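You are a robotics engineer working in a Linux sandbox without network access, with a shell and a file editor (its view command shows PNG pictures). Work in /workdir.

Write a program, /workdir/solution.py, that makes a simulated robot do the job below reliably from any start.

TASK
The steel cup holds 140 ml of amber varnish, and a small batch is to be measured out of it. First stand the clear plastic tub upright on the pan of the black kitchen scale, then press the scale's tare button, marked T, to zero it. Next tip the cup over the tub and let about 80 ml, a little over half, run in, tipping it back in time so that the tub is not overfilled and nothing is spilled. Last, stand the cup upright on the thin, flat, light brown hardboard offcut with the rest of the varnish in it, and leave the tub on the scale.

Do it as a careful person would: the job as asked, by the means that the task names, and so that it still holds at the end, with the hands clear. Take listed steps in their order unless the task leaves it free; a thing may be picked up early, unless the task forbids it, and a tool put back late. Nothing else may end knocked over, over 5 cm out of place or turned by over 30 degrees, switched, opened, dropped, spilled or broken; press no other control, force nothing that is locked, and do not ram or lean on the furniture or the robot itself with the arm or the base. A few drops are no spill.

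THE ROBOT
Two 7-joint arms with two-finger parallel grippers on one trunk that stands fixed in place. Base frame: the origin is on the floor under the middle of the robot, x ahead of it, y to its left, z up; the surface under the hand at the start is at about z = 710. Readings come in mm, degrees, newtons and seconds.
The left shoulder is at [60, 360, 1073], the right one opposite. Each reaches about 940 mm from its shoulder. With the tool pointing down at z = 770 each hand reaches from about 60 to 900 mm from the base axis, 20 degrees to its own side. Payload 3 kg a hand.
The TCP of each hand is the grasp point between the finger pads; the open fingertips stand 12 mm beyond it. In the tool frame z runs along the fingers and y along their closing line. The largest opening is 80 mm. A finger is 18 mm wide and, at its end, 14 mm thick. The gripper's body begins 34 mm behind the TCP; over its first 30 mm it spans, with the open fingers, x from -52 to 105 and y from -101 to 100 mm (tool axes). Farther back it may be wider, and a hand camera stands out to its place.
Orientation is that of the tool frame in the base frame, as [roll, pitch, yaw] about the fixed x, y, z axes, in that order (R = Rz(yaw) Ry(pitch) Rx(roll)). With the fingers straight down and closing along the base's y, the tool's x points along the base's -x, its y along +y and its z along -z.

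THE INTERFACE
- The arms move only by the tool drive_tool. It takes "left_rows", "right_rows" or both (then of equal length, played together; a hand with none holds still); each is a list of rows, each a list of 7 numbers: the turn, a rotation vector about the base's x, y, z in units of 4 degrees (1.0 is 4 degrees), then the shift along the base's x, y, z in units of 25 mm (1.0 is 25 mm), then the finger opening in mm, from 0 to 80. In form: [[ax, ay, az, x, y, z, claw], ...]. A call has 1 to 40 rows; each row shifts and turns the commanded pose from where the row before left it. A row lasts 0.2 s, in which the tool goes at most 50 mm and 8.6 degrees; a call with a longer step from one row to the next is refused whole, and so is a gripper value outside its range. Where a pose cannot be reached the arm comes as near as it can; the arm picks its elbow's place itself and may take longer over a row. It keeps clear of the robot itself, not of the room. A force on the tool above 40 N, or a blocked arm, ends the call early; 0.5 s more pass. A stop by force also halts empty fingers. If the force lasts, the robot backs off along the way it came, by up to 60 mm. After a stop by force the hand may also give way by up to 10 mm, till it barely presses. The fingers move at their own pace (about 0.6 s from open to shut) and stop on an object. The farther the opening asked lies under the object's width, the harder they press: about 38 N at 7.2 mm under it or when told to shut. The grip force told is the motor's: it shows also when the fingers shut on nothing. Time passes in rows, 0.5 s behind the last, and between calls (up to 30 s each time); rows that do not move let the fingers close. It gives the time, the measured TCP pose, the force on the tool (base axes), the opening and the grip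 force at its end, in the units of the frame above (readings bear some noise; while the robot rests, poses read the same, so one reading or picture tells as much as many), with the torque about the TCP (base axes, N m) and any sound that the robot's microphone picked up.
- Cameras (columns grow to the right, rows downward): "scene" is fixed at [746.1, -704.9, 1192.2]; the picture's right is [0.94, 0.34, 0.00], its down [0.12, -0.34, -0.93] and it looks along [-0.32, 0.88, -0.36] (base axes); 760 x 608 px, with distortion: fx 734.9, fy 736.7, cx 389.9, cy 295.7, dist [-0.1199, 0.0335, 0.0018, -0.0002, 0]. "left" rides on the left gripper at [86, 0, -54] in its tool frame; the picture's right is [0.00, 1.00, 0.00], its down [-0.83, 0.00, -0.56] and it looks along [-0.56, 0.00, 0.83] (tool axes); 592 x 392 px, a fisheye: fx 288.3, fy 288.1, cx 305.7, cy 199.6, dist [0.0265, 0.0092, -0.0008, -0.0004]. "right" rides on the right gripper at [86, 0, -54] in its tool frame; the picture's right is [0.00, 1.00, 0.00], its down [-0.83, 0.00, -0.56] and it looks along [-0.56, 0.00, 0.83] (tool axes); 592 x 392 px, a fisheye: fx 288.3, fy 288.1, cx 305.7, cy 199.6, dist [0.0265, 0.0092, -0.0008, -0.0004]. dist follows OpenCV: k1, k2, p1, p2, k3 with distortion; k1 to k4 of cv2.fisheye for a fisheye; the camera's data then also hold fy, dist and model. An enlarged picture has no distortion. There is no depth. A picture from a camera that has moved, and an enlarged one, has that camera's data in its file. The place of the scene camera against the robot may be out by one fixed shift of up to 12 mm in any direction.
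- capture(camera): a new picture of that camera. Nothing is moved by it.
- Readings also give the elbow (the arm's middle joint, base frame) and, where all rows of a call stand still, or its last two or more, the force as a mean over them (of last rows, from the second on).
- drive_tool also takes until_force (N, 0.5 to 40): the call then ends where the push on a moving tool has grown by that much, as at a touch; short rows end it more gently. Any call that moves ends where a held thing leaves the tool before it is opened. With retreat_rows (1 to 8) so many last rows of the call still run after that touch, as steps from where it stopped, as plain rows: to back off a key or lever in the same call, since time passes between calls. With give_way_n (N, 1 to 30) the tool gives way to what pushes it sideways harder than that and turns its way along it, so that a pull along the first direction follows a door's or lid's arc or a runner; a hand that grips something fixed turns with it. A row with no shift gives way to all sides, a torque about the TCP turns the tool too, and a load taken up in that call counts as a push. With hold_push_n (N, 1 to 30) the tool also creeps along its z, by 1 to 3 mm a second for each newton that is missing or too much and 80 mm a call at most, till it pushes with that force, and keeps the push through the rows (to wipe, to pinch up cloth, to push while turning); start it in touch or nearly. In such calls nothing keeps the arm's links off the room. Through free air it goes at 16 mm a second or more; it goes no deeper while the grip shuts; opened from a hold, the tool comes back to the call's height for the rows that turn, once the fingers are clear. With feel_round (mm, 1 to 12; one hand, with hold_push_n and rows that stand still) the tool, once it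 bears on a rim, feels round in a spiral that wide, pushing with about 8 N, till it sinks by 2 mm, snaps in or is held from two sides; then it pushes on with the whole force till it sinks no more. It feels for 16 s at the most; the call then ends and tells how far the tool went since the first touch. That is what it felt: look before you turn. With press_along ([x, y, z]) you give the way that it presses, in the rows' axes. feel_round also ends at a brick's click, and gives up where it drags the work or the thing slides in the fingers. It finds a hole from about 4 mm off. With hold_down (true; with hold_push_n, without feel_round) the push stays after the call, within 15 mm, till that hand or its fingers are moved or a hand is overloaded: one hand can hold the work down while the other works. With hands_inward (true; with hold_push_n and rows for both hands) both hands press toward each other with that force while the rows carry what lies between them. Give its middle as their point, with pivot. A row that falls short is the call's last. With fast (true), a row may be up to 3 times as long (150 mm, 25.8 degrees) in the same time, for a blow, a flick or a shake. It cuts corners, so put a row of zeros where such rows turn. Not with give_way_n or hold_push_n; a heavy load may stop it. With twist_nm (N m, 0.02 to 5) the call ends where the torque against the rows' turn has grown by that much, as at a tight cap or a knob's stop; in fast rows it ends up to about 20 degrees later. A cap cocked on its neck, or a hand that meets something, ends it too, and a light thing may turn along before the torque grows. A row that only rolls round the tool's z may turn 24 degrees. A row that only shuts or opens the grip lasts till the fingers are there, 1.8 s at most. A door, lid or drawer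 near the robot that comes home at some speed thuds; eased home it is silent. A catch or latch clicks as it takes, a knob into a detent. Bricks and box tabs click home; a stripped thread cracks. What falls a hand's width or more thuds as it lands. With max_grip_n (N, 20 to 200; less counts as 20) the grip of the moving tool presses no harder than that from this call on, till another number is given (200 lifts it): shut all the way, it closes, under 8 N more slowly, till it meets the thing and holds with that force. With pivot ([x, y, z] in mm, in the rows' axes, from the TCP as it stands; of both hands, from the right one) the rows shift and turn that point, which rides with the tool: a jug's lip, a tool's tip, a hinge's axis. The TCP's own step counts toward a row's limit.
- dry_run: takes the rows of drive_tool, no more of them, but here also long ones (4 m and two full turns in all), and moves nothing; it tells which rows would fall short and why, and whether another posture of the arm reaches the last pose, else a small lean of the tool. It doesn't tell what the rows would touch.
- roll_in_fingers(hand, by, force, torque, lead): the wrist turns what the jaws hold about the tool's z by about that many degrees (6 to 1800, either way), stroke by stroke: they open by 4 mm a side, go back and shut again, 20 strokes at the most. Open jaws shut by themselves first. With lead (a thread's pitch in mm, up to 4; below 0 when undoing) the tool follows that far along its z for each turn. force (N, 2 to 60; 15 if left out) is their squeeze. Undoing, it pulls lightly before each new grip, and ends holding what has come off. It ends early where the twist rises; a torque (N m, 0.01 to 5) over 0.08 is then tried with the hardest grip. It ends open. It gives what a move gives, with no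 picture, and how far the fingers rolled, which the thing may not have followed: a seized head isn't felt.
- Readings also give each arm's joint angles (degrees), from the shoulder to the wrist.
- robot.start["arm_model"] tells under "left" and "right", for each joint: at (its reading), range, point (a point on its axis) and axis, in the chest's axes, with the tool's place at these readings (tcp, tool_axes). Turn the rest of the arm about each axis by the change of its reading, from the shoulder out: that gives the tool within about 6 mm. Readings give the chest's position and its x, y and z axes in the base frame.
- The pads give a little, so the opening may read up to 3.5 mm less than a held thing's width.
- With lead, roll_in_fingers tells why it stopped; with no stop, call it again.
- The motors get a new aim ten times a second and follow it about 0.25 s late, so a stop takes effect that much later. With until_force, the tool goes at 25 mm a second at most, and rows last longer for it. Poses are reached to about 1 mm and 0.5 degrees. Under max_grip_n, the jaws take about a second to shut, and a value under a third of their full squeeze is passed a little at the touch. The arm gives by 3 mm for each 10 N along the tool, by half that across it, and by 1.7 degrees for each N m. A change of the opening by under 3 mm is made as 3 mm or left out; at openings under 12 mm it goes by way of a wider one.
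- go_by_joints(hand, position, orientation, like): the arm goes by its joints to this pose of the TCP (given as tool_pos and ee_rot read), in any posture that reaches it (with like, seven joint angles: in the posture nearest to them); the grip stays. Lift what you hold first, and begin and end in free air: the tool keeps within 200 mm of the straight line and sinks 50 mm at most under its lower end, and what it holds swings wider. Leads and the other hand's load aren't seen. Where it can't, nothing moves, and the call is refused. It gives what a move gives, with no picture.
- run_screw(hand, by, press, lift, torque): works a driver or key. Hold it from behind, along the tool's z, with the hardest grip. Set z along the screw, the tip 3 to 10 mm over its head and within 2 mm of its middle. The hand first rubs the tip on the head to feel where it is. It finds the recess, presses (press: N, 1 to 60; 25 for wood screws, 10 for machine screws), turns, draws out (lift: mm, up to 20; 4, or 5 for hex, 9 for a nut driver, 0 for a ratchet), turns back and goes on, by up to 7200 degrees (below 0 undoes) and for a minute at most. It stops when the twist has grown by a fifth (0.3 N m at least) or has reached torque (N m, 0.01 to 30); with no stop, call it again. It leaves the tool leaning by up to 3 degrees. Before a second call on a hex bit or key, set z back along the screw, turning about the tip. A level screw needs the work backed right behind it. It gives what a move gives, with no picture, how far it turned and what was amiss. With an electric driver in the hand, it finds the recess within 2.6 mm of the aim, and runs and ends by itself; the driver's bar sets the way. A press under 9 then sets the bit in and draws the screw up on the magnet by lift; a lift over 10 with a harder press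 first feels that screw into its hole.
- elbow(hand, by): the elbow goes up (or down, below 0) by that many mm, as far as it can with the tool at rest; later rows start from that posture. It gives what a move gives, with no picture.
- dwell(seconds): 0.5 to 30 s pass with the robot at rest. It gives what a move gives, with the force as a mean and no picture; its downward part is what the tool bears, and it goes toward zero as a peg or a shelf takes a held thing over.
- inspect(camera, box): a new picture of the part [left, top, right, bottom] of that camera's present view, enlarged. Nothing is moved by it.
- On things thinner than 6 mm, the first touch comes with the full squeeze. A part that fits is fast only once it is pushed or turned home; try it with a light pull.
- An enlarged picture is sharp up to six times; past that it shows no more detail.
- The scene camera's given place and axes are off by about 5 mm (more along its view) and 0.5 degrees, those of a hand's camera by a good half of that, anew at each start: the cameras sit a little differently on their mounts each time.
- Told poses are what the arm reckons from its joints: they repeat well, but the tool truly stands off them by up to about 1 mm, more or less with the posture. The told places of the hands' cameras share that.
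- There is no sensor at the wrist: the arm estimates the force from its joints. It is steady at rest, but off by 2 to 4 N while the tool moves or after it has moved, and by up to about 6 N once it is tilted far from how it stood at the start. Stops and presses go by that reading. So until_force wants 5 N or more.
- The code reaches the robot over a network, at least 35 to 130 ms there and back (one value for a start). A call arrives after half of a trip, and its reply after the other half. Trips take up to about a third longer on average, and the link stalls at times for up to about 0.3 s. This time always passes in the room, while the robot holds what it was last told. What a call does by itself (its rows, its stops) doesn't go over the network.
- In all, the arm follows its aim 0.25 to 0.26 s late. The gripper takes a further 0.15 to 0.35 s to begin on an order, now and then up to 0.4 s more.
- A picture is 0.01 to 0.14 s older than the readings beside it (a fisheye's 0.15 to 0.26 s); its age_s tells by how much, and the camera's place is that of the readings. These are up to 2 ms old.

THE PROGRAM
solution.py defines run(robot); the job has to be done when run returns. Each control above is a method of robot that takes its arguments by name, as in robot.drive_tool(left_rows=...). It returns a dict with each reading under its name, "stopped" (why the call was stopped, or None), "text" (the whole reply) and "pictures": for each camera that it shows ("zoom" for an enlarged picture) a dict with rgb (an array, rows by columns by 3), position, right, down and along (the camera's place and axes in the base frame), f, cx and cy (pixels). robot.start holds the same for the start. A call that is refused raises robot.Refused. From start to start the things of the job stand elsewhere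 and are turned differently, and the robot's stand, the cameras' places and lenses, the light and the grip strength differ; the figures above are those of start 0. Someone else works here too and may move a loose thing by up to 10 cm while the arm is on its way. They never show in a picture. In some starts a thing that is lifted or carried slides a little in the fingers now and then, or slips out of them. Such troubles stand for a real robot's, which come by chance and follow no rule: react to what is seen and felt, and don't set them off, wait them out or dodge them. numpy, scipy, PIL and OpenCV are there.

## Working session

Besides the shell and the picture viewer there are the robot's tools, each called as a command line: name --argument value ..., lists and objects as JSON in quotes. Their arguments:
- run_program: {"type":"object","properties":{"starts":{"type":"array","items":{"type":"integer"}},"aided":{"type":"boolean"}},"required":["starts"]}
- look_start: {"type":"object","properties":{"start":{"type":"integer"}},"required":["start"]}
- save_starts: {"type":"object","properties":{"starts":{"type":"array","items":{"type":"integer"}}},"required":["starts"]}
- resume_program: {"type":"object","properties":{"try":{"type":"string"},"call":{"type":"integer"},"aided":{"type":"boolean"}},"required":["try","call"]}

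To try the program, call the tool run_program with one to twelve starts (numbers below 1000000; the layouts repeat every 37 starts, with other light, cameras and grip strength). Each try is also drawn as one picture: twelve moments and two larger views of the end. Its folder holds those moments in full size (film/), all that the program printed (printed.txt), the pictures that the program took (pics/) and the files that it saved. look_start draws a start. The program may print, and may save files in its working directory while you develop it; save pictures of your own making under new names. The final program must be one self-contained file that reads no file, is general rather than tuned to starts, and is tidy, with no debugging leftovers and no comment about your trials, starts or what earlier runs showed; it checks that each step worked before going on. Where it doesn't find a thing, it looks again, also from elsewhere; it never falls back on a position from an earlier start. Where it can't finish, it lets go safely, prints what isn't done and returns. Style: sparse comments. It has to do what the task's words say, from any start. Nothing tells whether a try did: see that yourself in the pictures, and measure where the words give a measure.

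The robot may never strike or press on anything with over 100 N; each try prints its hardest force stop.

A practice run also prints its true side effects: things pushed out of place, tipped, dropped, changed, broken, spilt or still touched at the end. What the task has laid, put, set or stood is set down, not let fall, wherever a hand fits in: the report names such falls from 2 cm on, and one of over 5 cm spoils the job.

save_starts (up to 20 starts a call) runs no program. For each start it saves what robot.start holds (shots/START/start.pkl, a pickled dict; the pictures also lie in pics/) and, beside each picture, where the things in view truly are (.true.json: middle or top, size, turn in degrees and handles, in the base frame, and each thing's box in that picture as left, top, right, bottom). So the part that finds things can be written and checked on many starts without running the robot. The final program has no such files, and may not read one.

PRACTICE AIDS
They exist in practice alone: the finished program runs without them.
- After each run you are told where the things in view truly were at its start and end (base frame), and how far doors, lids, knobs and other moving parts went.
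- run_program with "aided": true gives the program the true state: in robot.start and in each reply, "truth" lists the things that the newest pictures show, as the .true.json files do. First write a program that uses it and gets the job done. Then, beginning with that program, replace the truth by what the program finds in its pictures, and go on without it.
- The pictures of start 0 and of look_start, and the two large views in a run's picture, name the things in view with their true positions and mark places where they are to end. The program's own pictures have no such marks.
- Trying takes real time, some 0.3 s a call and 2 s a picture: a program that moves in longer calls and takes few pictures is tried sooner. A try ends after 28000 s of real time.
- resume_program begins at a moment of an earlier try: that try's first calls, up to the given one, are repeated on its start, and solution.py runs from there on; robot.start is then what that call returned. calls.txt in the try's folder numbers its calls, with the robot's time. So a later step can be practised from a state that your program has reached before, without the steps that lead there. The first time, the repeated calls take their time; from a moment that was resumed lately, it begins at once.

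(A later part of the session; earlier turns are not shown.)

```bash
cd /workdir && ls dev runs | head -100 && cat dev/main.py
```

```text
dev:
base.py
cal.py
cam.py
e1.py
e2.py
e3.py
e4.py
e5.py
e6.py
edge.py
kin.py
lib.py
main.py
see.py
sheet.py
show.py
tail.py
top.py

runs:
003_start0
004_start7
005_start7
006_start0
006_start1
006_start11
006_start12
006_start15
006_start22
006_start23
006_start29
006_start3
006_start30
006_start6
006_start9
007_start0
008_start0
009_start0
"""Measure out varnish: tub onto the scale, tare, pour by the display, cup onto the offcut.

Lengths are in mm and angles in degrees. A pose on the bench is (x, y, yaw).
"""
from functools import cached_property

import cv2
import numpy as np
from scipy.ndimage import map_coordinates, maximum_filter
from scipy.optimize import minimize
from scipy.signal import fftconvolve
from scipy.spatial.transform import Rotation

UP = np.array([0.0, 0.0, 1.0])
BENCH = 710.0
PAN = BENCH + 18
BOARD = BENCH + 3

WANTED_ML = 80.0
GRAMS_PER_ML = 0.95
GRAMS_PER_DEGREE = 3.0

TUB_RADIUS, TUB_HEIGHT = 48.5, 43.0
CUP_RADIUS, CUP_FOOT, CUP_HEIGHT = 35.5, 28.0, 62.5
CUP_LEAN = 40.0
# The offcut's corners, about the middle of its widest part.
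OFFCUT = [(-42.6, -105.1), (-47.6, -22.1), (-33.6, 60.9), (1.9, 65.4), (60.1, 13.4), (40.9, -37.6)]
# Places on the scale, from the middle of its display; x points to the pan.
DISPLAY = [(-12.2, -30.2), (12.2, -30.2), (12.2, 30.2), (-12.2, 30.2)]
PAN_MIDDLE = np.array([104.0, 0.0, PAN])
TARE_BUTTON = np.array([0.0, -55.0, PAN + 3])

# In tool axes: the camera, edges of an open finger, and the low parts of the hand.
CAMERA = {'position': [86, 0, -54], 'right': [0, 1, 0], 'down': [-0.828, 0, -0.561], 'along': [-0.561, 0, 0.828]}
FINGER_EDGES = np.array([[[7.4, 50.2, 9.2], [7.4, 50.2, -3.6]], [[7.4, 55.7, 8.9], [7.4, 55.7, -3.7]],
                         [[7.4, 41.7, 10.2], [7.4, 54.4, 11.0]], [[8.4, 57.1, -7.0], [8.4, 66.5, -20.9]],
                         [[6.4, 49.1, -5.2], [-9.6, 49.4, -4.8]], [[-10.6, 49.6, -7.0], [-11.6, 56.5, -19.1]]])
HULL = np.array([[x, y, -36] for x in (-33, 0, 33) for y in np.linspace(-100, 100, 9)]
                + [[x, y, -38] for x in (-52, 70, 105) for y in (-15, 15)])

SHOULDER = np.array([60.0, 360.0])
REST = {'left': [420, 430, 1000], 'right': [400, -470, 1000]}
LOOKOUTS = {'left': [[380, 170, 1090], [420, 0, 1090], [300, 280, 1060], [300, 40, 1020], [520, 120, 1060]],
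            'right': [[500, -190, 1090], [520, -20, 1070], [420, -310, 1040], [400, -90, 1020], [600, -220, 1040]]}

# The display's digits 0 to 9: nine rows of six ink levels each.
DIGITS = ['158861 484495 770077 860068 860068 860068 770077 494494 168851',
          '148710 678810 417810 007810 007810 007810 007810 227832 788888',
          '168872 684486 440078 000286 002882 038720 286100 794333 888888',
          '168872 684496 330077 002484 007961 001387 440068 784487 278872',
          '001881 005881 028581 065481 371481 751582 888998 222582 000481',
          '588885 683221 671100 787861 685597 110078 320068 784486 278861',
          '048871 395485 770011 864651 886696 870078 770068 494387 158872',
          '888888 333487 000383 001760 005820 018600 039400 059200 068100',
          '168872 683386 780087 484484 178872 771177 860068 782287 278872',
          '168861 684495 860078 870078 695588 167568 110077 683594 278850']


class Failed(Exception):
    """A step can't be finished."""


class Missed(Exception):
    """A step went wrong in a way that a new attempt may mend."""


def turn(axis, angle):
    return Rotation.from_euler(axis, angle, degrees=True).as_matrix()


def toward(angle):
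    return turn('z', angle)[:, 0]


def bearing(way):
    return np.degrees(np.arctan2(way[1], way[0]))


def at_height(place, z):
    return np.array([place[0], place[1], z], float)


def apart(a, b):
    return float(np.hypot(a[0] - b[0], a[1] - b[1]))


def tool_axes(heading, lean=0.0, bank=0.0):
    """Fingers down and the camera on the side of `heading`; `lean` swings the fingertips to that side."""
    return turn('z', heading) @ turn('y', -lean) @ turn('x', 180 + bank)


def placed(points, pose):
    return np.asarray(points) @ turn('z', pose[2] if len(pose) > 2 else 0).T + at_height(pose, 0)


def circle(radius, z, count=96):
    t = np.linspace(0, 2 * np.pi, count + 1)
    return np.stack([radius * np.cos(t), radius * np.sin(t), np.full_like(t, z)], -1)


def polygon(corners, z, spacing):
    corners = [at_height(corner, z) for corner in [*corners, corners[0]]]
    sides = [np.linspace(a, b, int(apart(a, b) / spacing) + 1, endpoint=False) for a, b in zip(corners, corners[1:])]
    return np.vstack([*sides, corners[0]])


def scaled(outline, *factors):
    return np.array([outline * [k, k, 1] for k in factors])


def grid(xs, ys, z):
    return np.stack(np.broadcast_arrays(np.asarray(xs)[:, None], ys, z), -1)


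def climb(score, start, step):
    start = np.array(start, float)
    simplex = np.vstack([start, start + step * np.eye(len(start))])
    options = {'initial_simplex': simplex, 'xatol': 0.05, 'fatol': 1e-3}
    return minimize(lambda v: -score(v), start, method='Nelder-Mead', options=options).x


def edge_field(rgb, blur, power=0.85):
    """Colour edges as complex numbers: twice the gradient's angle, and a length that saturates by `power`."""
    tone = np.log(cv2.GaussianBlur(rgb.astype(np.float32), (0, 0), blur) + 12)
    tone = 2.5 * tone - 1.5 * tone.mean(-1, keepdims=True)
    slope = (cv2.Sobel(tone, -1, 1, 0) + 1j * cv2.Sobel(tone, -1, 0, 1)) * (blur / 0.25)
    return (slope * slope).mean(-1) / ((np.abs(slope) ** 2).mean(-1) + 1) ** power


class Picture:
    def __init__(self, data, shift=0.0):
        self.data, self.rgb = data, data['rgb']
        self.position = np.array(data['position']) + shift
        self.axes = np.array([data['right'], data['down'], data['along']]).T
        self.fisheye = data.get('model') == 'fisheye'
        self.seen = np.ones(self.rgb.shape[:2], np.float32)
        if self.fisheye:
            rows, cols = np.indices(self.seen.shape)
            behind_fingers = rows > data['cy'] + 72
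            self.seen[behind_fingers | (np.hypot(cols - data['cx'], rows - data['cy']) > 310)] = 0

    def project(self, points):
        x, y, z = np.moveaxis((points - self.position) @ self.axes, -1, 0)
        if self.fisheye:
            r = np.hypot(x, y) + 1e-9
            t = np.arctan2(r, z)
            k = t * np.polyval([*self.data['dist'][::-1], 1], t * t) / r
        else:
            k = 1 / np.maximum(z, 1)
        f = self.data['f']
        return np.stack([self.data['cx'] + f * k * x, self.data['cy'] + self.data.get('fy', f) * k * y], -1)

    def sample(self, image, points):
        pixels = np.clip(self.project(points), -99, 9999).astype(np.float32)
        return cv2.remap(image, pixels.reshape(-1, *pixels.shape[-2:]), None, cv2.INTER_LINEAR)

    def hide(self, points):
        cv2.fillConvexPoly(self.seen, cv2.convexHull(self.project(points).astype(np.int32)), 0)

    @cached_property
    def tones(self):
        """Lightness, warmth and redness, as logarithms and against the bench, which fills most of the view."""
        red, green, blue = np.moveaxis(np.log(cv2.GaussianBlur(self.rgb.astype(np.float32), (0, 0), 0.8) + 5), -1, 0)
        tones = {'light': (red + green + blue) / 3, 'warm': red - blue, 'red': red - green}
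        return {name: tone - np.median(tone[self.seen > 0]) for name, tone in tones.items()}

    def tone(self, name, points):
        """A tone at these points; NaN where they are out of sight."""
        return np.where(self.sample(self.seen, points) > 0.9, self.sample(self.tones[name], points), np.nan)

    @cached_property
    def field(self):
        return edge_field(self.rgb, 1.0 if self.fisheye else 2.5) * self.seen

    def edges(self, lines):
        """How well each piece of these lines lies along an edge."""
        pixels = self.project(lines) @ [1, 1j]
        middle, way = (pixels[..., 1:] + pixels[..., :-1]) / 2, np.exp(2j * np.angle(np.diff(pixels)))
        return -(map_coordinates(self.field, [middle.imag, middle.real], order=1) / way).real

    def closed(self, outline):
        """Edge strength of the weaker stretches of an outline, of which at least half must be in sight."""
        seen = self.sample(self.seen, outline)[0, 1:] > 0.9
        if seen.mean() < 0.5:
            return 0.0
        strength = np.minimum(self.edges(outline)[seen], 1)
        return np.percentile([part.mean() for part in np.array_split(strength, 12)], 25)


def find(picture, near, reach, outlines, rate, least, yaws=(0,), step=1.5):
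    """Pose within `reach` of `near` at which the outlines lie on edges and `rate` is best, or None."""
    size = int(np.abs(outlines[0][:, :2]).max() * 1.2 / step) + 2
    span = np.arange(-reach - size * step, reach + size * step, step)
    points = grid(near[0] + span, near[1] + span, outlines[0][0, 2])
    seen = cv2.erode(picture.sample(picture.seen, points), np.ones((5, 5))) > 0.9
    field = edge_field(picture.sample(cv2.GaussianBlur(picture.rgb, (0, 0), 0.6), points), 1.2, 0.9) * seen
    field = field.astype(np.complex64)

    def scores(yaw):
        cells = placed(outlines[0], [0, 0, yaw]) @ [1j, 1, 0] / step
        middle, way = (cells[1:] + cells[:-1]) / 2, np.exp(2j * np.angle(np.diff(cells)))
        kernel = np.zeros((2 * size + 1, 2 * size + 1), np.complex64)
        np.add.at(kernel, (size - np.rint(middle.imag).astype(int), size - np.rint(middle.real).astype(int)), -1 / way)
        return fftconvolve(field, kernel, 'valid').real

    maps = np.array([scores(yaw) for yaw in yaws])
    score = maps.max(0)
    peaks = np.argwhere(score == maximum_filter(score, int(min(reach, 40) / step)))
    best = None
    for row, col in sorted(peaks, key=lambda peak: -score[tuple(peak)])[:12]:
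        pose = [*points[row + size, col + size, :2], yaws[maps[:, row, col].argmax()]][:2 + (len(yaws) > 1)]
        pose = climb(lambda v: picture.edges(placed(outlines, v)).mean(), pose, 1.0)
        closed = picture.closed(placed(outlines[0], pose))
        rating = closed + rate(pose) if closed > 0.2 else 0
        if rating > least:
            best, least = pose, rating
    return best


def level(values, percent):
    values = values[np.isfinite(values)]
    return np.percentile(values, percent) if values.size else np.nan


def find_tub(picture, near, reach, floor=BENCH):
    """The tub: a faint ring that, on the bench, takes the warmth out of what lies behind it."""
    rim = circle(TUB_RADIUS, floor + TUB_HEIGHT)
    outlines = np.array([rim, rim, rim, circle(45, floor + TUB_HEIGHT), circle(40, floor + 1)])
    if floor == PAN:
        return find(picture, near, min(reach, 45), outlines, lambda pose: 0, 0.35)

    def rate(pose):
        outside = picture.tone('warm', placed(scaled(rim, 1.05, 1.1, 1.15), pose)).mean(0)
        inside = picture.tone('warm', placed(scaled(rim, 0.87, 0.92, 0.97), pose)).mean(0)
        light = picture.tone('light', placed(scaled(rim, 0.2, 0.4, 0.6, 0.8), pose))
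        return 5 * min(level(outside - inside, 25), 0.1) - 2 * max(level(light, 75) - level(light, 25) - 0.2, 0)

    return find(picture, near, reach, outlines, rate, 0.55)


def find_cup(picture, near, reach, floor=BENCH):
    """The cup: a steel ring round an amber inside."""
    rim = circle(32, floor + CUP_HEIGHT)

    def rate(pose):
        inner, steel = picture.tone('warm', placed(scaled(rim, 0.9, 1.06), pose))
        amber = picture.tone('warm', placed(scaled(rim, 0.3, 0.55, 0.7, 0.8, 0.9), pose))
        return 2 * min(level(inner - steel, 25), 0.3) + min(level(amber, 50), 0.4)

    return find(picture, near, reach, scaled(rim, 1, CUP_RADIUS / 32), rate, 1.45)


def find_offcut(picture, near, reach):
    """The offcut: its outline round an even face, a little lighter than the bench beside it."""
    outline = polygon(OFFCUT, BOARD, 3.0)

    def rate(pose):
        inside, outside = picture.tone('light', placed(scaled(outline, 0.92, 1.08), pose))
        red = picture.tone('red', placed(scaled(outline, 0.6, 0.75, 0.9), pose))
        return 2 * min(level(inside - outside, 50), 0.08) - 3 * max(level(red, 85) - level(red, 15) - 0.05, 0)

    return find(picture, near, reach, outline[None], rate, 0.5, range(0, 360, 6), 2.5)


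def find_scale(picture, near, reach):
    """The scale's display: a light, greenish field in a dark top, with the white T of the button beside it."""
    outline = polygon(DISPLAY, PAN, 1.5)
    button = TARE_BUTTON + scaled(circle(1, 0, 24), 0, 1.5, 3, 4.5, 12, 14)

    def mark(pose):
        light = picture.tone('light', placed(button, pose))
        return np.nan_to_num(level(light[:4], 85) - level(light[4:], 80))

    def upright(pose):
        return max([np.array([*pose[:2], (pose[2] + half) % 360 - 180]) for half in (0, 180)], key=mark)

    def rate(pose):
        inside, outside = picture.tone('light', placed(scaled(outline, 0.85, 1.3), pose))
        red, warm = (level(picture.tone(name, placed(scaled(outline, 0.85), pose)), 50) for name in ('red', 'warm'))
        contrast = min(level(inside - outside, 30), 0.6) + min(level(inside, 30), 0.2)
        return contrast + 2 * min(mark(upright(pose)), 0.3) - 3 * max(red, 0) - 2 * max(-warm - 0.5, 0)

    pose = find(picture, near, reach, outline[None], rate, 2.05, range(0, 180, 10))
    return None if pose is None else upright(pose)


def glyphs(picture, scale):
    """The signs on the display from left to right, as (width, height, small picture)."""
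    outline = polygon(DISPLAY, PAN, 1.5)
    pose = climb(lambda v: picture.edges(placed(outline, v)).mean(), scale, 1.0)
    if picture.closed(placed(outline, pose)) < 0.6:
        return []
    field = placed(grid(np.arange(11, -11, -0.2), np.arange(29, -29, -0.2), PAN), pose)
    grey = picture.sample(picture.rgb.mean(-1, dtype=np.float32), field)
    grey = cv2.GaussianBlur(grey, (0, 0), 1.0)
    ink = 1 - grey / cv2.blur(cv2.morphologyEx(grey, cv2.MORPH_CLOSE, np.ones((31, 31))), (15, 15))
    ink /= max(np.percentile(ink, 98.5), 0.1)
    count, labels, boxes, _ = cv2.connectedComponentsWithStats((ink > 0.55).astype(np.uint8))
    signs = []
    for left, top, width, height, area in sorted(map(tuple, boxes[1:])):
        if area > 100:
            small = cv2.resize(ink[top:top + height, left:left + width], (6, 9), interpolation=cv2.INTER_AREA)
            signs.append((width * 0.2, height * 0.2, small))
    return signs


def read_grams(picture, scale):
    """The number on the display, or None if any sign of it is in doubt."""
    signs = glyphs(picture, scale)
    shapes = [np.array([*map(float, ''.join(digit.split()))]) for digit in DIGITS]
    text = ''
    for width, height, small in signs[:-1]:
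        if height < 5 and not text:
            text = '-'
            continue
        match = [np.corrcoef(small.ravel(), shape)[0, 1] for shape in shapes]
        if not max(match) > 0.85 or width > height:
            return None
        text += str(np.argmax(match))
    return int(text) if text.strip('-') else None
< truncated lines 361-517 >
....scale = self.locate(self.right, find_scale, 'scale', self.scale, approach)

    def weigh(self, patience=8):
        """The display's reading once it has come to rest, or None if it can't be read."""
        view = self.right.picture
        pixels = view.project(placed(polygon(DISPLAY, PAN, 10), self.scale))
        middle, half = pixels.mean(0), max(np.ptp(pixels, axis=0).max() * 0.7, 45)
        box = [int(v) for v in (*np.maximum(middle - half, 0), *np.minimum(middle + half, view.rgb.shape[1::-1]))]
        grams = None
        for _ in range(patience):
            self.right.wait(0.8)
            before, grams = grams, read_grams(self.right.zoom(box), self.scale)
            if grams is not None and grams == before:
                break
        return grams

    def crowding(self, position, axes, taking):
        """How much of the hand would be near the cup, the tub, or anything else that isn't bare bench."""
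        hull = position + HULL @ axes.T
        count = 0
        for name, place, radius, top in (('cup', self.cup, CUP_RADIUS, self.cup_floor + CUP_HEIGHT),
                                         ('tub', self.tub, TUB_RADIUS, self.tub_floor + TUB_HEIGHT)):
            if place is not None and name != taking:
                depth = np.minimum(radius + 20 - np.linalg.norm(hull[:, :2] - place, axis=1), top + 15 - hull[:, 2])
                count += np.maximum(depth, 0).sum() / 5
        free = hull[:, 2] > BENCH + 110
        for picture in self.overviews:
            light, red = picture.tone('light', hull)[0], picture.tone('red', hull)[0]
            free |= (np.abs(light) < 0.7) & (np.abs(red) < 0.2)
        on_scale = (hull - at_height(self.scale, 0)) @ turn('z', self.scale[2])
        free |= (np.abs(on_scale[:, 0] - 86) < 140) & (np.abs(on_scale[:, 1]) < 115)
        return count + 0.3 * np.count_nonzero(~free)

    def roomiest(self, choices, pose_for, taking=None):
        """The choice that leaves the hand most room; the earlier ones are preferred."""
        costs = [self.crowding(*pose_for(choice), taking) + 0.7 * rank for rank, choice in enumerate(choices)]
        return choices[int(np.argmin(costs))]

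    # The tub

    @staticmethod
    def pinch_pose(tub, floor, side):
        """The fingers astride the tub's wall on that side of it."""
        return at_height(tub, floor + 32) + 44 * toward(side), tool_axes(side - 90, 0, -7)

    def holds_tub(self):
        return self.right.opening == 0 and 1.0 < self.right.width < 12

    def check_tub(self):
        if not self.holds_tub():
            self.tub, self.tub_floor = self.right.position[:2] + 44 * self.right.axes[:2, 1], BENCH
            raise Missed('the tub is not in the fingers')

    def take_tub(self):
        hand, floor = self.right, self.tub_floor
        hand.opening = 38

        def finder(picture, near, reach):
            return find_tub(picture, near, reach, floor)

        def best_side(tub):
            return self.roomiest([230, 205, 255, 180, 280], lambda side: self.pinch_pose(tub, floor, side), 'tub')

        hand.rise(BENCH + 130)
        self.tub = self.locate(hand, finder, 'tub', self.tub,
                               lambda tub: hand.hover(*self.pinch_pose(tub, floor, best_side(tub)), 115))
        side = best_side(self.tub)
        hand.hover(*self.pinch_pose(self.tub, floor, side), 55)
        tub = finder(hand.look(), self.tub, 20)
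        if tub is None or apart(tub, self.tub) > 8:
            raise Missed('the tub has moved')
        position, axes = self.pinch_pose(tub, floor, side)
        hand.hover(position, axes, 35)
        if hand.feel(position, 8) > 6:
            raise Missed('the fingers were stopped above the tub')
        hand.grip(0, max_grip_n=20)
        self.check_tub()
        hand.move(hand.position + 90 * UP, speed=120)
        self.check_tub()

    def set_tub_down(self, place, floor, side):
        position, axes = self.pinch_pose(place, floor, side)
        for height in 70, 22:
            self.right.move(position + height * UP, axes, speed=120)
            self.check_tub()
        self.right.feel(position - 3 * UP, 6)
        self.right.let_go(34)

    def stand_tub(self):
        hand = self.right

        def approach(scale):
            position, axes = self.pinch_pose(placed(PAN_MIDDLE, scale), PAN, 215 + scale[2])
            hand.move(position + 75 * UP + 45 * axes[:, 0], axes, speed=160)
            self.check_tub()

        self.take_tub()
        self.scale = self.locate(hand, find_scale, 'scale', self.scale, approach)
        self.set_tub_down(placed(PAN_MIDDLE, self.scale), PAN, 215 + self.scale[2])
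        self.inspect_scale()
        middle = placed(PAN_MIDDLE, self.scale)
        self.tub = find_tub(hand.picture, middle, 45, PAN)
        self.tub_floor = BENCH if self.tub is None else PAN
        if self.tub is None or apart(self.tub, middle) > 28:
            raise Missed('the tub is not in the middle of the pan')

    def tare(self):
        hand = self.right
        button = placed(TARE_BUTTON, self.scale) + 12 * UP
        headings = [self.scale[2] + heading for heading in (180, 160, 200, 140, 220, 120, 240, 100)]
        axes = tool_axes(self.roomiest(headings, lambda heading: (button, tool_axes(heading))))
        hand.opening = 0
        hand.hover(button, axes, 80)
        hand.hover(button, axes, 14)
        hand.feel(button - 8 * UP, 8)
        hand.hover(button, axes, 80)
        hand.opening = 80
        self.inspect_scale()
        hand.wait(1.5)
        if self.weigh() != 0:
            raise Missed('the display does not show zero')

    # The cup

    def cup_pose(self, point, heading, tilt=0.0, part=(0, 0, -CUP_HEIGHT)):
        """The hand's pose that brings a part of the held cup (x ahead, z up from the rim's middle) to a point."""
        axes = tool_axes(heading, self.lean - tilt)
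        return point - turn('z', heading) @ turn('y', tilt) @ part - axes @ self.rim, axes

    def cup_heading(self, place, floor):
        headings = [bearing(place[:2] - SHOULDER) - angle for angle in (82, 110, 140, 170, 200, 230)]
        return self.roomiest(headings, lambda heading: self.cup_pose(at_height(place, floor), heading), 'cup')

    def holds_cup(self):
        return self.left.opening == 0 and self.left.width > 50

    def check_cup(self):
        if not self.holds_cup():
            self.cup = self.left.position[:2]
            raise Missed('the cup is not in the fingers')

    def measure_hold(self):
        """Fit the rim of the held cup, which may have slid or swung in the fingers."""
        picture = Picture({**self.left.look().data, **CAMERA}, self.left.shift)
        self.check_cup()
        picture.seen[:-25, 100:-100] = 1
        rims = scaled(circle(32, 0), 1, CUP_RADIUS / 32)

        def outlines(hold):
            return hold[:3] + rims @ tool_axes(0, hold[3])

        def fit(lean):
            middles = self.rim + np.mgrid[-21:22:1.5, -2:3:2, -15:22:1.5].reshape(3, -1).T
            rough = picture.edges(middles[:, None, None] + rims[:, ::4] @ tool_axes(0, lean)).mean((1, 2))
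            return climb(score, [*middles[rough.argmax()], lean], 1.0)

        def score(hold):
            return picture.edges(outlines(hold)).mean() - 1e-4 * (hold[3] - self.lean) ** 2

        hold = max((fit(self.lean + swing) for swing in (-14, 0, 14)), key=score)
        if picture.closed(outlines(hold)[0]) > 0.5:
            self.rim, self.lean = hold[:3], hold[3]

    def take_cup(self):
        hand, floor = self.left, self.cup_floor
        hand.opening = 80
        self.lean = CUP_LEAN
        self.rim = 15.5 * UP @ tool_axes(0, CUP_LEAN) + [0, 0, 4]

        def finder(picture, near, reach):
            return find_cup(picture, near, reach, floor)

        def approach(cup):
            hand.hover(*self.cup_pose(at_height(cup, floor), self.cup_heading(cup, floor)), 125)

        hand.rise(BENCH + 140)
        self.cup = self.locate(hand, finder, 'cup', self.cup, approach)
        heading = self.cup_heading(self.cup, floor)
        hand.hover(*self.cup_pose(at_height(self.cup, floor), heading), 55)
        cup = finder(hand.look(), self.cup, 20)
        if cup is None or apart(cup, self.cup) > 8:
            raise Missed('the cup has moved')
        position, axes = self.cup_pose(at_height(cup, floor), heading)
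        hand.hover(position, axes, 48)
        if hand.feel(position, 8) > 6:
            raise Missed('the fingers were stopped beside the cup')
        hand.grip(0, max_grip_n=60)
        self.check_cup()
        self.carry_cup(at_height(cup, BENCH + 100), heading, 90)
        self.measure_hold()

    def carry_cup(self, point, heading, speed=130):
        arrived = self.left.move(*self.cup_pose(point, heading), speed=speed, spin=30)
        self.check_cup()
        if not arrived:
            raise Missed('the hand with the cup was stopped')

    def hide_cup(self, picture):
        """Take the held cup out of a picture by the hand that holds it."""
        rim = self.rim + circle(CUP_RADIUS + 3, 0) @ tool_axes(0, self.lean)
        picture.hide(self.left.position + rim @ self.left.axes.T)
        return picture

    def set_cup_down(self, place, floor):
        heading = self.cup_heading(place, floor)
        self.carry_cup(at_height(place, BENCH + 110), heading)
        self.carry_cup(at_height(place, floor + 22), heading)
        short = self.left.feel(self.cup_pose(at_height(place, floor - 7), heading)[0], 6)
        if short > 20 and self.holds_cup():
            raise Missed('the cup was stopped above its place')
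        self.left.let_go(80)
        self.cup, self.cup_floor = np.array(place[:2]), floor

    # Pouring

    def watch_display(self):
        """Bring the right camera to a place beside the work from which it can read the display."""
        for offset in [-225, -225, 255], [-180, -270, 270], [-270, -170, 240]:
            self.right.aim(at_height(self.scale, PAN) + offset, tool_axes(bearing(offset), -10))
            scale = find_scale(self.right.look(), self.scale, 130)
            if scale is not None:
                self.scale = scale
                if self.weigh() is not None:
                    return
        raise Failed('the display could not be read')

    def tip_cup(self, heading, tilt, spin):
        """Tip the cup about its lip, which stays low over the tub while the foot clears the rim."""
        angle = np.radians(tilt)
        foot_below_lip = CUP_HEIGHT * np.cos(angle) - (CUP_RADIUS - CUP_FOOT) * np.sin(angle)
        lip = at_height(self.tub, PAN + TUB_HEIGHT + 10 + max(foot_below_lip, 12)) + 5 * toward(heading)
        self.left.move(*self.cup_pose(lip, heading, tilt, (CUP_RADIUS, 0, 0)), speed=100, spin=spin)
        self.check_cup()

    def pour(self):
        if not self.holds_cup():
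            self.right.rest()
            self.take_cup()
        heading = bearing(self.tub - SHOULDER) - 80
        self.carry_cup(at_height(self.tub, BENCH + 100) - 75 * toward(heading), heading)
        self.watch_display()
        self.measure_hold()
        tub = find_tub(self.hide_cup(self.left.picture), placed(PAN_MIDDLE, self.scale), 45, PAN)
        if tub is None:
            raise Missed('the tub is not seen on the pan')
        self.tub = tub
        wanted = WANTED_ML * GRAMS_PER_ML
        tilt, start = 0, self.grams
        self.tip_cup(heading, 0, 20)
        try:
            while self.grams < wanted - 2:
                tilt = max(tilt + np.clip(0.6 * (wanted - self.grams) / GRAMS_PER_DEGREE, 0.8, 4), 20)
                if tilt > 88 or tilt > 56 + start / GRAMS_PER_DEGREE and self.grams < start + 2:
                    raise Failed('no more varnish reaches the tub')
                self.tip_cup(heading, tilt, 15)
                grams = self.weigh(patience=3 if self.grams < wanted - 30 else 8)
                if grams is None:
                    raise Missed('the display could not be read')
                self.grams = grams
        finally:
            for back in np.linspace(tilt, 0, 4)[1:]:
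                self.tip_cup(heading, back, 35)
        self.left.wait(4)
        self.grams = self.weigh() or self.grams

    def stand_cup(self):
        hand = self.left

        def approach(offcut):
            heading = self.cup_heading(offcut, BOARD)
            self.carry_cup(at_height(offcut, BENCH + 110) - 90 * toward(heading), heading)

        def finder(picture, near, reach):
            return find_offcut(self.hide_cup(picture), near, reach)

        self.right.rest()
        if not self.holds_cup():
            self.take_cup()
        hand.rise(BENCH + 160)
        self.offcut = self.locate(hand, finder, 'offcut', self.offcut, approach)
        self.measure_hold()
        self.set_cup_down(self.offcut, BOARD)
        hand.move(hand.position + 80 * UP)
        picture = hand.look()
        self.cup = find_cup(picture, self.cup, 130, BOARD)
        if self.cup is None:
            raise Missed('the cup is not seen')
        picture.hide(placed([*circle(CUP_RADIUS + 2, BOARD + CUP_HEIGHT), *circle(CUP_FOOT + 2, BOARD)], self.cup))
        offcut = find_offcut(picture, self.offcut, 130)
        if offcut is None or apart(self.cup, offcut) > 15:
            self.offcut = offcut
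            raise Missed('the cup is not on the offcut')

    # The whole

    def attempt(self, step):
        for _ in range(6):
            try:
                return step()
            except Missed as miss:
                reason = miss
                for hand, holding in (self.left, self.holds_cup()), (self.right, self.holds_tub()):
                    if not holding:
                        hand.let_go(hand.opening or (80 if hand is self.left else 38))
                    hand.rise(BENCH + 140)
        raise Failed(reason)

    def clear_hands(self):
        """Put back whatever is still held, and take both hands away."""
        try:
            if self.holds_tub():
                self.set_tub_down(self.tub, self.tub_floor, 230)
            self.right.rest()
            if self.holds_cup():
                self.left.rise(BENCH + 160)
                self.set_cup_down(self.cup, self.cup_floor)
            self.left.rest()
        except (Missed, self.robot.Refused) as reason:
            print(f'Not done: clearing the hands ({reason}).')


def run(robot):
    job = Job(robot)
    steps = [('finding the things', job.survey),
             ('standing the tub on the scale', job.stand_tub),
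             ('zeroing the scale', job.tare),
             ('pouring the varnish', job.pour),
             ('standing the cup on the offcut', job.stand_cup)]
    for number, (_, step) in enumerate(steps):
        try:
            job.attempt(step)
        except (Failed, robot.Refused) as reason:
            print(f"Not done: {', '.join(name for name, _ in steps[number:])} ({reason}).")
            break
    else:
        print(f'Done: the tub holds {job.grams} g, about {job.grams / GRAMS_PER_ML:.0f} ml.')
    job.clear_hands()
```

```bash
cd /workdir && cat dev/tail.py && cat dev/e5.py && cat dev/e6.py && cat dev/lib.py && cat dev/show.py
```

```text
# ---- dev instrumentation
import pickle, sys
np.set_printoptions(precision=1, suppress=True, linewidth=200)
OUT, TRUTH, LOG = {}, {}, []
def log(*a):
    LOG.append(' '.join(str(x) for x in a))
class Spy:
    def __init__(s, r): s.r = r; s.start = r.start; s.Refused = r.Refused; s.clock = 0; s.note(r.start)
    def note(s, rep):
        TRUTH.update({t['name']: t for t in rep.get('truth', [])})
        s.clock = rep.get('clock', s.clock)
    def __getattr__(s, name):
        def call(**kw):
            rep = getattr(s.r, name)(**kw); s.note(rep)
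            if name == 'drive_tool':
                h = 'left' if 'left_rows' in kw else 'right'
                log('  %.1f' % s.clock, h[0], sys._getframe(2).f_code.co_name, rep[h + '_tool_pos'], 'w', rep[h + '_width'], 'F', rep[h + '_contact_force'], 'q', np.round(rep[h + '_joint angles']).astype(int), (rep['stopped'] or '')[:90])
                if rep['stopped'] and 'as was asked' not in rep['stopped']: print('STOP %.1f' % s.clock, rep[h + '_tool_pos'], rep['stopped'][:100])
            if name in ('capture', 'inspect'):
                for k, p in rep['pictures'].items():
                    if name == 'capture' or KEEP_ZOOM: OUT['%03d_%s' % (len(OUT), k)] = dict(p, truth=rep.get('truth'), clock=s.clock)
            return rep
        return call
KEEP_ZOOM = False
def true_place(name):
    t = TRUTH.get({'find_tub': 'clear plastic tub', 'find_cup': 'steel varnish cup', 'find_offcut': 'hardboard offcut', 'find_scale': 'kitchen scale'}[name])
    if t is None: return None
    c = np.array(t['centre'], float)
    if name == 'find_offcut': c += turn('z', t['yaw']) @ [-4, 22, 0]
    if name == 'find_scale': c += turn('z', t['yaw'] + 90) @ [-86, 0, 0]
    return c[:2]
def spy_finder(name):
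    f = globals()[name]
    def g(picture, near, reach, *a):
        x = f(picture, near, reach, *a); c = true_place(name)
        log(name, 'pic', len(OUT) - 1, 'near', np.array(near[:2]), reach, '->', x, 'err', None if x is None or c is None else x[:2] - c)
        return x
    globals()[name] = g
for _n in ('find_tub', 'find_cup', 'find_offcut', 'find_scale'): spy_finder(_n)
def spy_method(cls, name, show):
    f = getattr(cls, name)
    def g(self, *a, **k):
        x = f(self, *a, **k); log(name, show(self, x, a)); return x
    setattr(cls, name, g)
spy_method(Job, 'measure_hold', lambda j, x, a: (j.rim, round(j.lean, 1), [TRUTH.get('steel varnish cup', {}).get(k) for k in ('centre', 'tilt')]))
spy_method(Job, 'roomiest', lambda j, x, a: (list(a[0]).index(x), round(float(x))))
spy_method(Job, 'weigh', lambda j, x, a: (x, j.robot.clock))
spy_method(Job, 'tip_cup', lambda j, x, a: round(float(a[1]), 1))
GLYPHS = []
_glyphs = glyphs
def glyphs(picture, scale):
    g = _glyphs(picture, scale); GLYPHS.append(g); return g
_Missed = Missed
class Missed(_Missed):
    def __init__(s, why): super().__init__(why); print('MISSED:', why); log('MISSED', why)
_run = run
def run(robot):
    try:
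        (dev_run if 'dev_run' in globals() else _run)(Spy(robot))
    finally:
        open('log.txt', 'w').write('\n'.join(LOG) + '\n')
        for p in OUT.values(): p['rgb'] = cv2.imencode('.png', p['rgb'])[1]
        pickle.dump(OUT, open('out.pkl', 'wb')); pickle.dump(GLYPHS, open('glyphs.pkl', 'wb'))
KEEP_ZOOM = True
_rg = read_grams
def read_grams(picture, scale):
    glyphs(picture, scale); return 0
def dev_run(robot):
    job = Job(robot)
    for step in job.survey, job.stand_tub, job.tare: job.attempt(step)
    job.right.rest(); job.attempt(job.take_cup)
    heading = bearing(job.tub - SHOULDER) - 80
    job.carry_cup(at_height(job.tub, BENCH + 100) - 75 * toward(heading), heading)
    job.watch_display(); job.measure_hold()
    tub = find_tub(job.hide_cup(job.left.picture), placed(PAN_MIDDLE, job.scale), 45, PAN)
    if tub is not None: job.tub = tub
    job.tip_cup(heading, 0, 20)
    for tilt in [20, 28, 32] + list(range(36, 74, 3)):
        job.tip_cup(heading, tilt, 15)
        for k in range(2): job.weigh()
        if tilt in (42, 72): robot.capture(camera='scene'); robot.capture(camera='left')
    for k in range(3): job.weigh()
    for back in np.linspace(tilt, 0, 4)[1:]: job.tip_cup(heading, back, 35)
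    for k in range(3): job.weigh()
    job.attempt(job.stand_cup); job.clear_hands()
def run(robot):
    job = Job(robot); job.left.opening = 0
    job.rim = np.array([10.9, -0.1, -10.3]); job.lean = 39.5
    heading = -125
    lip = np.array([520., -40., 850.])
    for tilt in [0, 20, 35, 45, 55, 65, 75, 85, 95]:
        ok = job.left.move(*job.cup_pose(lip, heading, tilt, (CUP_RADIUS, 0, 0)), speed=100, spin=15); job.left.wait(3)
        print(tilt, ok, job.left.state['left_ee_rot'], job.left.state['left_contact_force'], job.left.width)
    job.left.wait(30); job.left.wait(20)
    for tilt in [60, 30, 0]:
        job.left.move(*job.cup_pose(lip, heading, tilt, (CUP_RADIUS, 0, 0)), speed=100, spin=15)
    job.left.wait(5); print(job.left.state['left_contact_force'])
    robot.capture(camera='left')
import sys,glob,json; sys.path.insert(0,'/workdir/dev')
from sheet import *
for f in ['base','cam','top','kin']: exec(open(f'/workdir/dev/{f}.py').read())
np.set_printoptions(precision=2,suppress=True,linewidth=200)
S12=[0,1,3,6,9,11,12,15,22,23,29,30]
def load(s):
    o=pickle.load(open(f'/workdir/runs/006_start{s}/out.pkl','rb')); T={}
    for p in o.values(): T.update({t['name']:t for t in p['truth']})
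    return o,T
exec(open('/workdir/dev/edge.py').read())
def tool_pic(p):
    pos,R=p['tool']; q=dict(p); q['position']=R.T@(p['position']-pos)
    for k in ['right','down','along']: q[k]=R.T@p[k]
    return q
exec(open('/workdir/dev/cal.py').read())
def cring(c,r,z,n=48):
    t=np.linspace(0,2*np.pi,n+1); return np.stack([c[0]+r*np.cos(t),c[1]+r*np.sin(t),np.full(n+1,float(z))],-1)
def calibrated(s):
    o,T=load(s); CAL=pickle.load(open('/tmp/cal.pkl','rb'))
    for k,p in o.items():
        if 'tool' in p: p['position']=p['position']+p['tool'][1]@CAL[s][0 if k in('sl','obsl','cup','off') else 1]
    return o,T
def crop(p,P,half,lines=(),k=4,cols=[(0,255,0),(255,0,255),(0,255,255)]):
    q=project(p,P); x0,y0=int(q[0]-half),int(q[1]-half)
    M=np.array([[k,0,-k*x0+(k-1)/2],[0,k,-k*y0+(k-1)/2]],float)
    im=cv2.warpAffine(p['rgb'],M,(2*half*k,2*half*k),flags=cv2.INTER_CUBIC)
    for i,L in enumerate(lines):
        uv=project(p,L)@M[:,:2].T+M[:,2]
        for a in uv.reshape(-1,2): cv2.circle(im,(int(round(a[0])),int(round(a[1]))),1,cols[i%len(cols)],-1)
    return im
from scipy.ndimage import maximum_filter
exec(open('/workdir/dev/see.py').read())
def shot(s):
    st=pickle.load(open(f'/workdir/shots/{s}/start.pkl','rb')); T={}
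    for f in glob.glob(f'/workdir/shots/{s}/pics/*.true.json'):
        j=json.load(open(f)); j=j if isinstance(j,list) else j.get('things',j)
        T.update({t['name']:t for t in j})
    return st['pictures'],T
def views(keys=('sl','sr','obsl','scale','tub','obsr','cup','off'),shots=True):
    for s in S12:
        o,T=calibrated(s)
        for k in keys: yield f'{s}{k}',add_mask(o[k]),T
    if shots:
        for s in range(37):
            o,T=shot(s)
            for k in('left','right'): yield f'{s}{k}',add_mask(o[k]),T
def visible(p,c,r,z):
    return sample(p,cring(c,r,z)[None],p['seen']).mean()
def pics(run):
    o=pickle.load(open(f'/workdir/runs/{run}/out.pkl','rb'))
    for p in o.values(): p['rgb']=cv2.imdecode(p['rgb'],1)
    return {int(k[:3]):dict(p,cam=k[4:]) for k,p in o.items()}
def main():
    import importlib.util
    spec=importlib.util.spec_from_file_location('m','/workdir/dev/main.py'); m=importlib.util.module_from_spec(spec); spec.loader.exec_module(m); return m
exec(open('/workdir/dev/lib.py').read())
o=pics(sys.argv[1]); ks=[int(k) for k in sys.argv[2].split(',')] if len(sys.argv)>2 and sys.argv[2]!='all' else [k for k,p in o.items() if p['cam']!='zoom']
w=int(sys.argv[3]) if len(sys.argv)>3 else 480
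sheet([(f"{k} {o[k]['cam']}",o[k]['rgb']) for k in ks],w=w,cols=min(len(ks),1920//w),h=w*2//3)
```

```bash
cd /workdir && sed -n 305,470p dev/main.py
```

```text
def read_grams(picture, scale):
    """The number on the display, or None if any sign of it is in doubt."""
    signs = glyphs(picture, scale)
    shapes = [np.array([*map(float, ''.join(digit.split()))]) for digit in DIGITS]
    text = ''
    for width, height, small in signs[:-1]:
        if height < 5 and not text:
            text = '-'
            continue
        match = [np.corrcoef(small.ravel(), shape)[0, 1] for shape in shapes]
        if not max(match) > 0.85 or width > height:
            return None
        text += str(np.argmax(match))
    return int(text) if text.strip('-') else None


def camera_shift(pictures):
    """How far a hand's camera sits off its told place, in tool axes, from where it sees the open fingers."""
    view = Picture({**pictures[0], **CAMERA})
    lines = np.linspace(FINGER_EDGES[:, 0], FINGER_EDGES[:, 1], 10, axis=1)
    lines = np.concatenate([lines, lines * [1, -1, 1]])
    shifts = np.mgrid[-9:10, -9:10, -6:7:2].reshape(3, -1).T @ view.axes.T
    view.field = np.mean([edge_field(p['rgb'], 2.0, 0.9) for p in pictures], 0)
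    rough = shifts[view.edges(lines - shifts[:, None, None]).mean((1, 2)).argmax()]
    view.field = np.mean([edge_field(p['rgb'], 1.0, 0.75) for p in pictures], 0)
    return climb(lambda v: view.edges(lines - v).mean(), rough, 0.6)


class Hand:
    def __init__(self, robot, side):
        self.robot, self.side = robot, side
        self.state = robot.start
        self.opening = 80.0
        self.shift = np.zeros(3)
        self.picture = None

    @property
    def position(self):
        return np.array(self.state[self.side + '_tool_pos'], float)

    @property
    def axes(self):
        return turn('xyz', self.state[self.side + '_ee_rot'])

    @property
    def width(self):
        return self.state[self.side + '_width']

    def drive(self, steps, **options):
        rows = [[*map(float, step), float(self.opening)] for step in steps]
        self.state = self.robot.drive_tool(**{self.side + '_rows': rows}, **options)
        return not self.state['stopped']

    def way_to(self, position, axes):
        spin = Rotation.from_matrix(axes @ self.axes.T).as_rotvec(degrees=True)
        return np.concatenate([spin / 4, (position - self.position) / 25])

    def move(self, position, axes=None, speed=230, spin=40):
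        """Go along a straight line with eased ends; tells whether the hand got there."""
        axes = self.axes if axes is None else axes
        way = self.way_to(position, axes)
        seconds = 1.5 * max(4 * np.linalg.norm(way[:3]) / spin, 25 * np.linalg.norm(way[3:]) / speed)
        t = np.linspace(0, 1, int(seconds / 0.2) + 2)
        steps = np.diff(3 * t ** 2 - 2 * t ** 3)[:, None] * way
        if not all(self.drive(steps[i:i + 40]) for i in range(0, len(steps), 40)):
            return False
        return np.abs(self.way_to(position, axes) * [4, 4, 4, 25, 25, 25]).max() < 8

    def feel(self, position, force):
        """Go slowly until something is touched; tells by how much the hand fell short."""
        way = self.way_to(position, self.axes)
        count = int(25 * np.linalg.norm(way) / 5) + 1
        self.drive([way / count] * count, until_force=force)
        return np.linalg.norm(position - self.position)

    def grip(self, opening, **options):
        self.opening = opening
        self.drive(np.zeros((3, 6)), **options)

    def let_go(self, opening):
        self.grip(opening)
        if self.position[2] < BENCH + 90:
            self.hover(self.position, self.axes, 80)

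    def hover(self, position, axes, distance):
        """Go to that far short of a pose, along the fingers."""
        self.move(position - distance * axes[:, 2], axes)

    def aim(self, camera, axes):
        return self.move(camera - axes @ CAMERA['position'], axes)

    def wait(self, seconds):
        self.state = self.robot.dwell(seconds=seconds)

    def look(self):
        self.wait(0.5)
        self.picture = Picture(self.robot.capture(camera=self.side)['pictures'][self.side], self.axes @ self.shift)
        return self.picture

    def zoom(self, box):
        return Picture(self.robot.inspect(camera=self.side, box=box)['pictures']['zoom'], self.axes @ self.shift)

    def rise(self, z):
        if self.position[2] < z:
            self.move(at_height(self.position, z), speed=150)

    def rest(self):
        self.rise(BENCH + 190)
        self.opening = 80
        self.move(REST[self.side], tool_axes(180))


class Job:
    def __init__(self, robot):
        self.robot = robot
        self.left, self.right = Hand(robot, 'left'), Hand(robot, 'right')
        self.overviews = []
        self.scale = self.tub = self.cup = self.offcut = None
        self.tub_floor = self.cup_floor = BENCH
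        self.rim, self.lean = None, CUP_LEAN
        self.grams = 0

    # Looking

    def survey(self):
        for hand in self.left, self.right:
            first, axes = self.robot.start['pictures'][hand.side], hand.axes
            hand.aim(LOOKOUTS[hand.side][0], tool_axes(180, 25))
            second = hand.look().data
            hand.shift = camera_shift([first, second])
            self.overviews += [Picture(second, hand.axes @ hand.shift), Picture(first, axes @ hand.shift)]
        self.left.rest()

        def sighting(finder, pictures):
            poses = (finder(picture, picture.position, 330) for picture in pictures)
            return next((pose for pose in poses if pose is not None), None)

        self.scale = sighting(find_scale, self.overviews[1:])
        self.tub = sighting(find_tub, self.overviews[2:])
        self.cup = sighting(find_cup, self.overviews)
        self.offcut = sighting(find_offcut, self.overviews)
        self.inspect_scale()

    @staticmethod
    def search(hand, finder, name):
        hand.rise(BENCH + 190)
        for lookout in LOOKOUTS[hand.side]:
            hand.aim(lookout, tool_axes(180, 25))
            pose = finder(hand.look(), lookout, 330)
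            if pose is not None:
                return pose
        raise Failed(f'the {name} was not found')

    def locate(self, hand, finder, name, guess, approach):
        """Look at a thing from the place that `approach` goes to, until it is where it was expected."""
        for _ in range(5):
            if guess is None:
                guess = self.search(hand, finder, name)
            approach(guess)
            pose = finder(hand.look(), guess, 130)
            if pose is not None and apart(pose, guess) < 15:
                return pose
            guess = pose
        raise Failed(f'the {name} could not be located')
```

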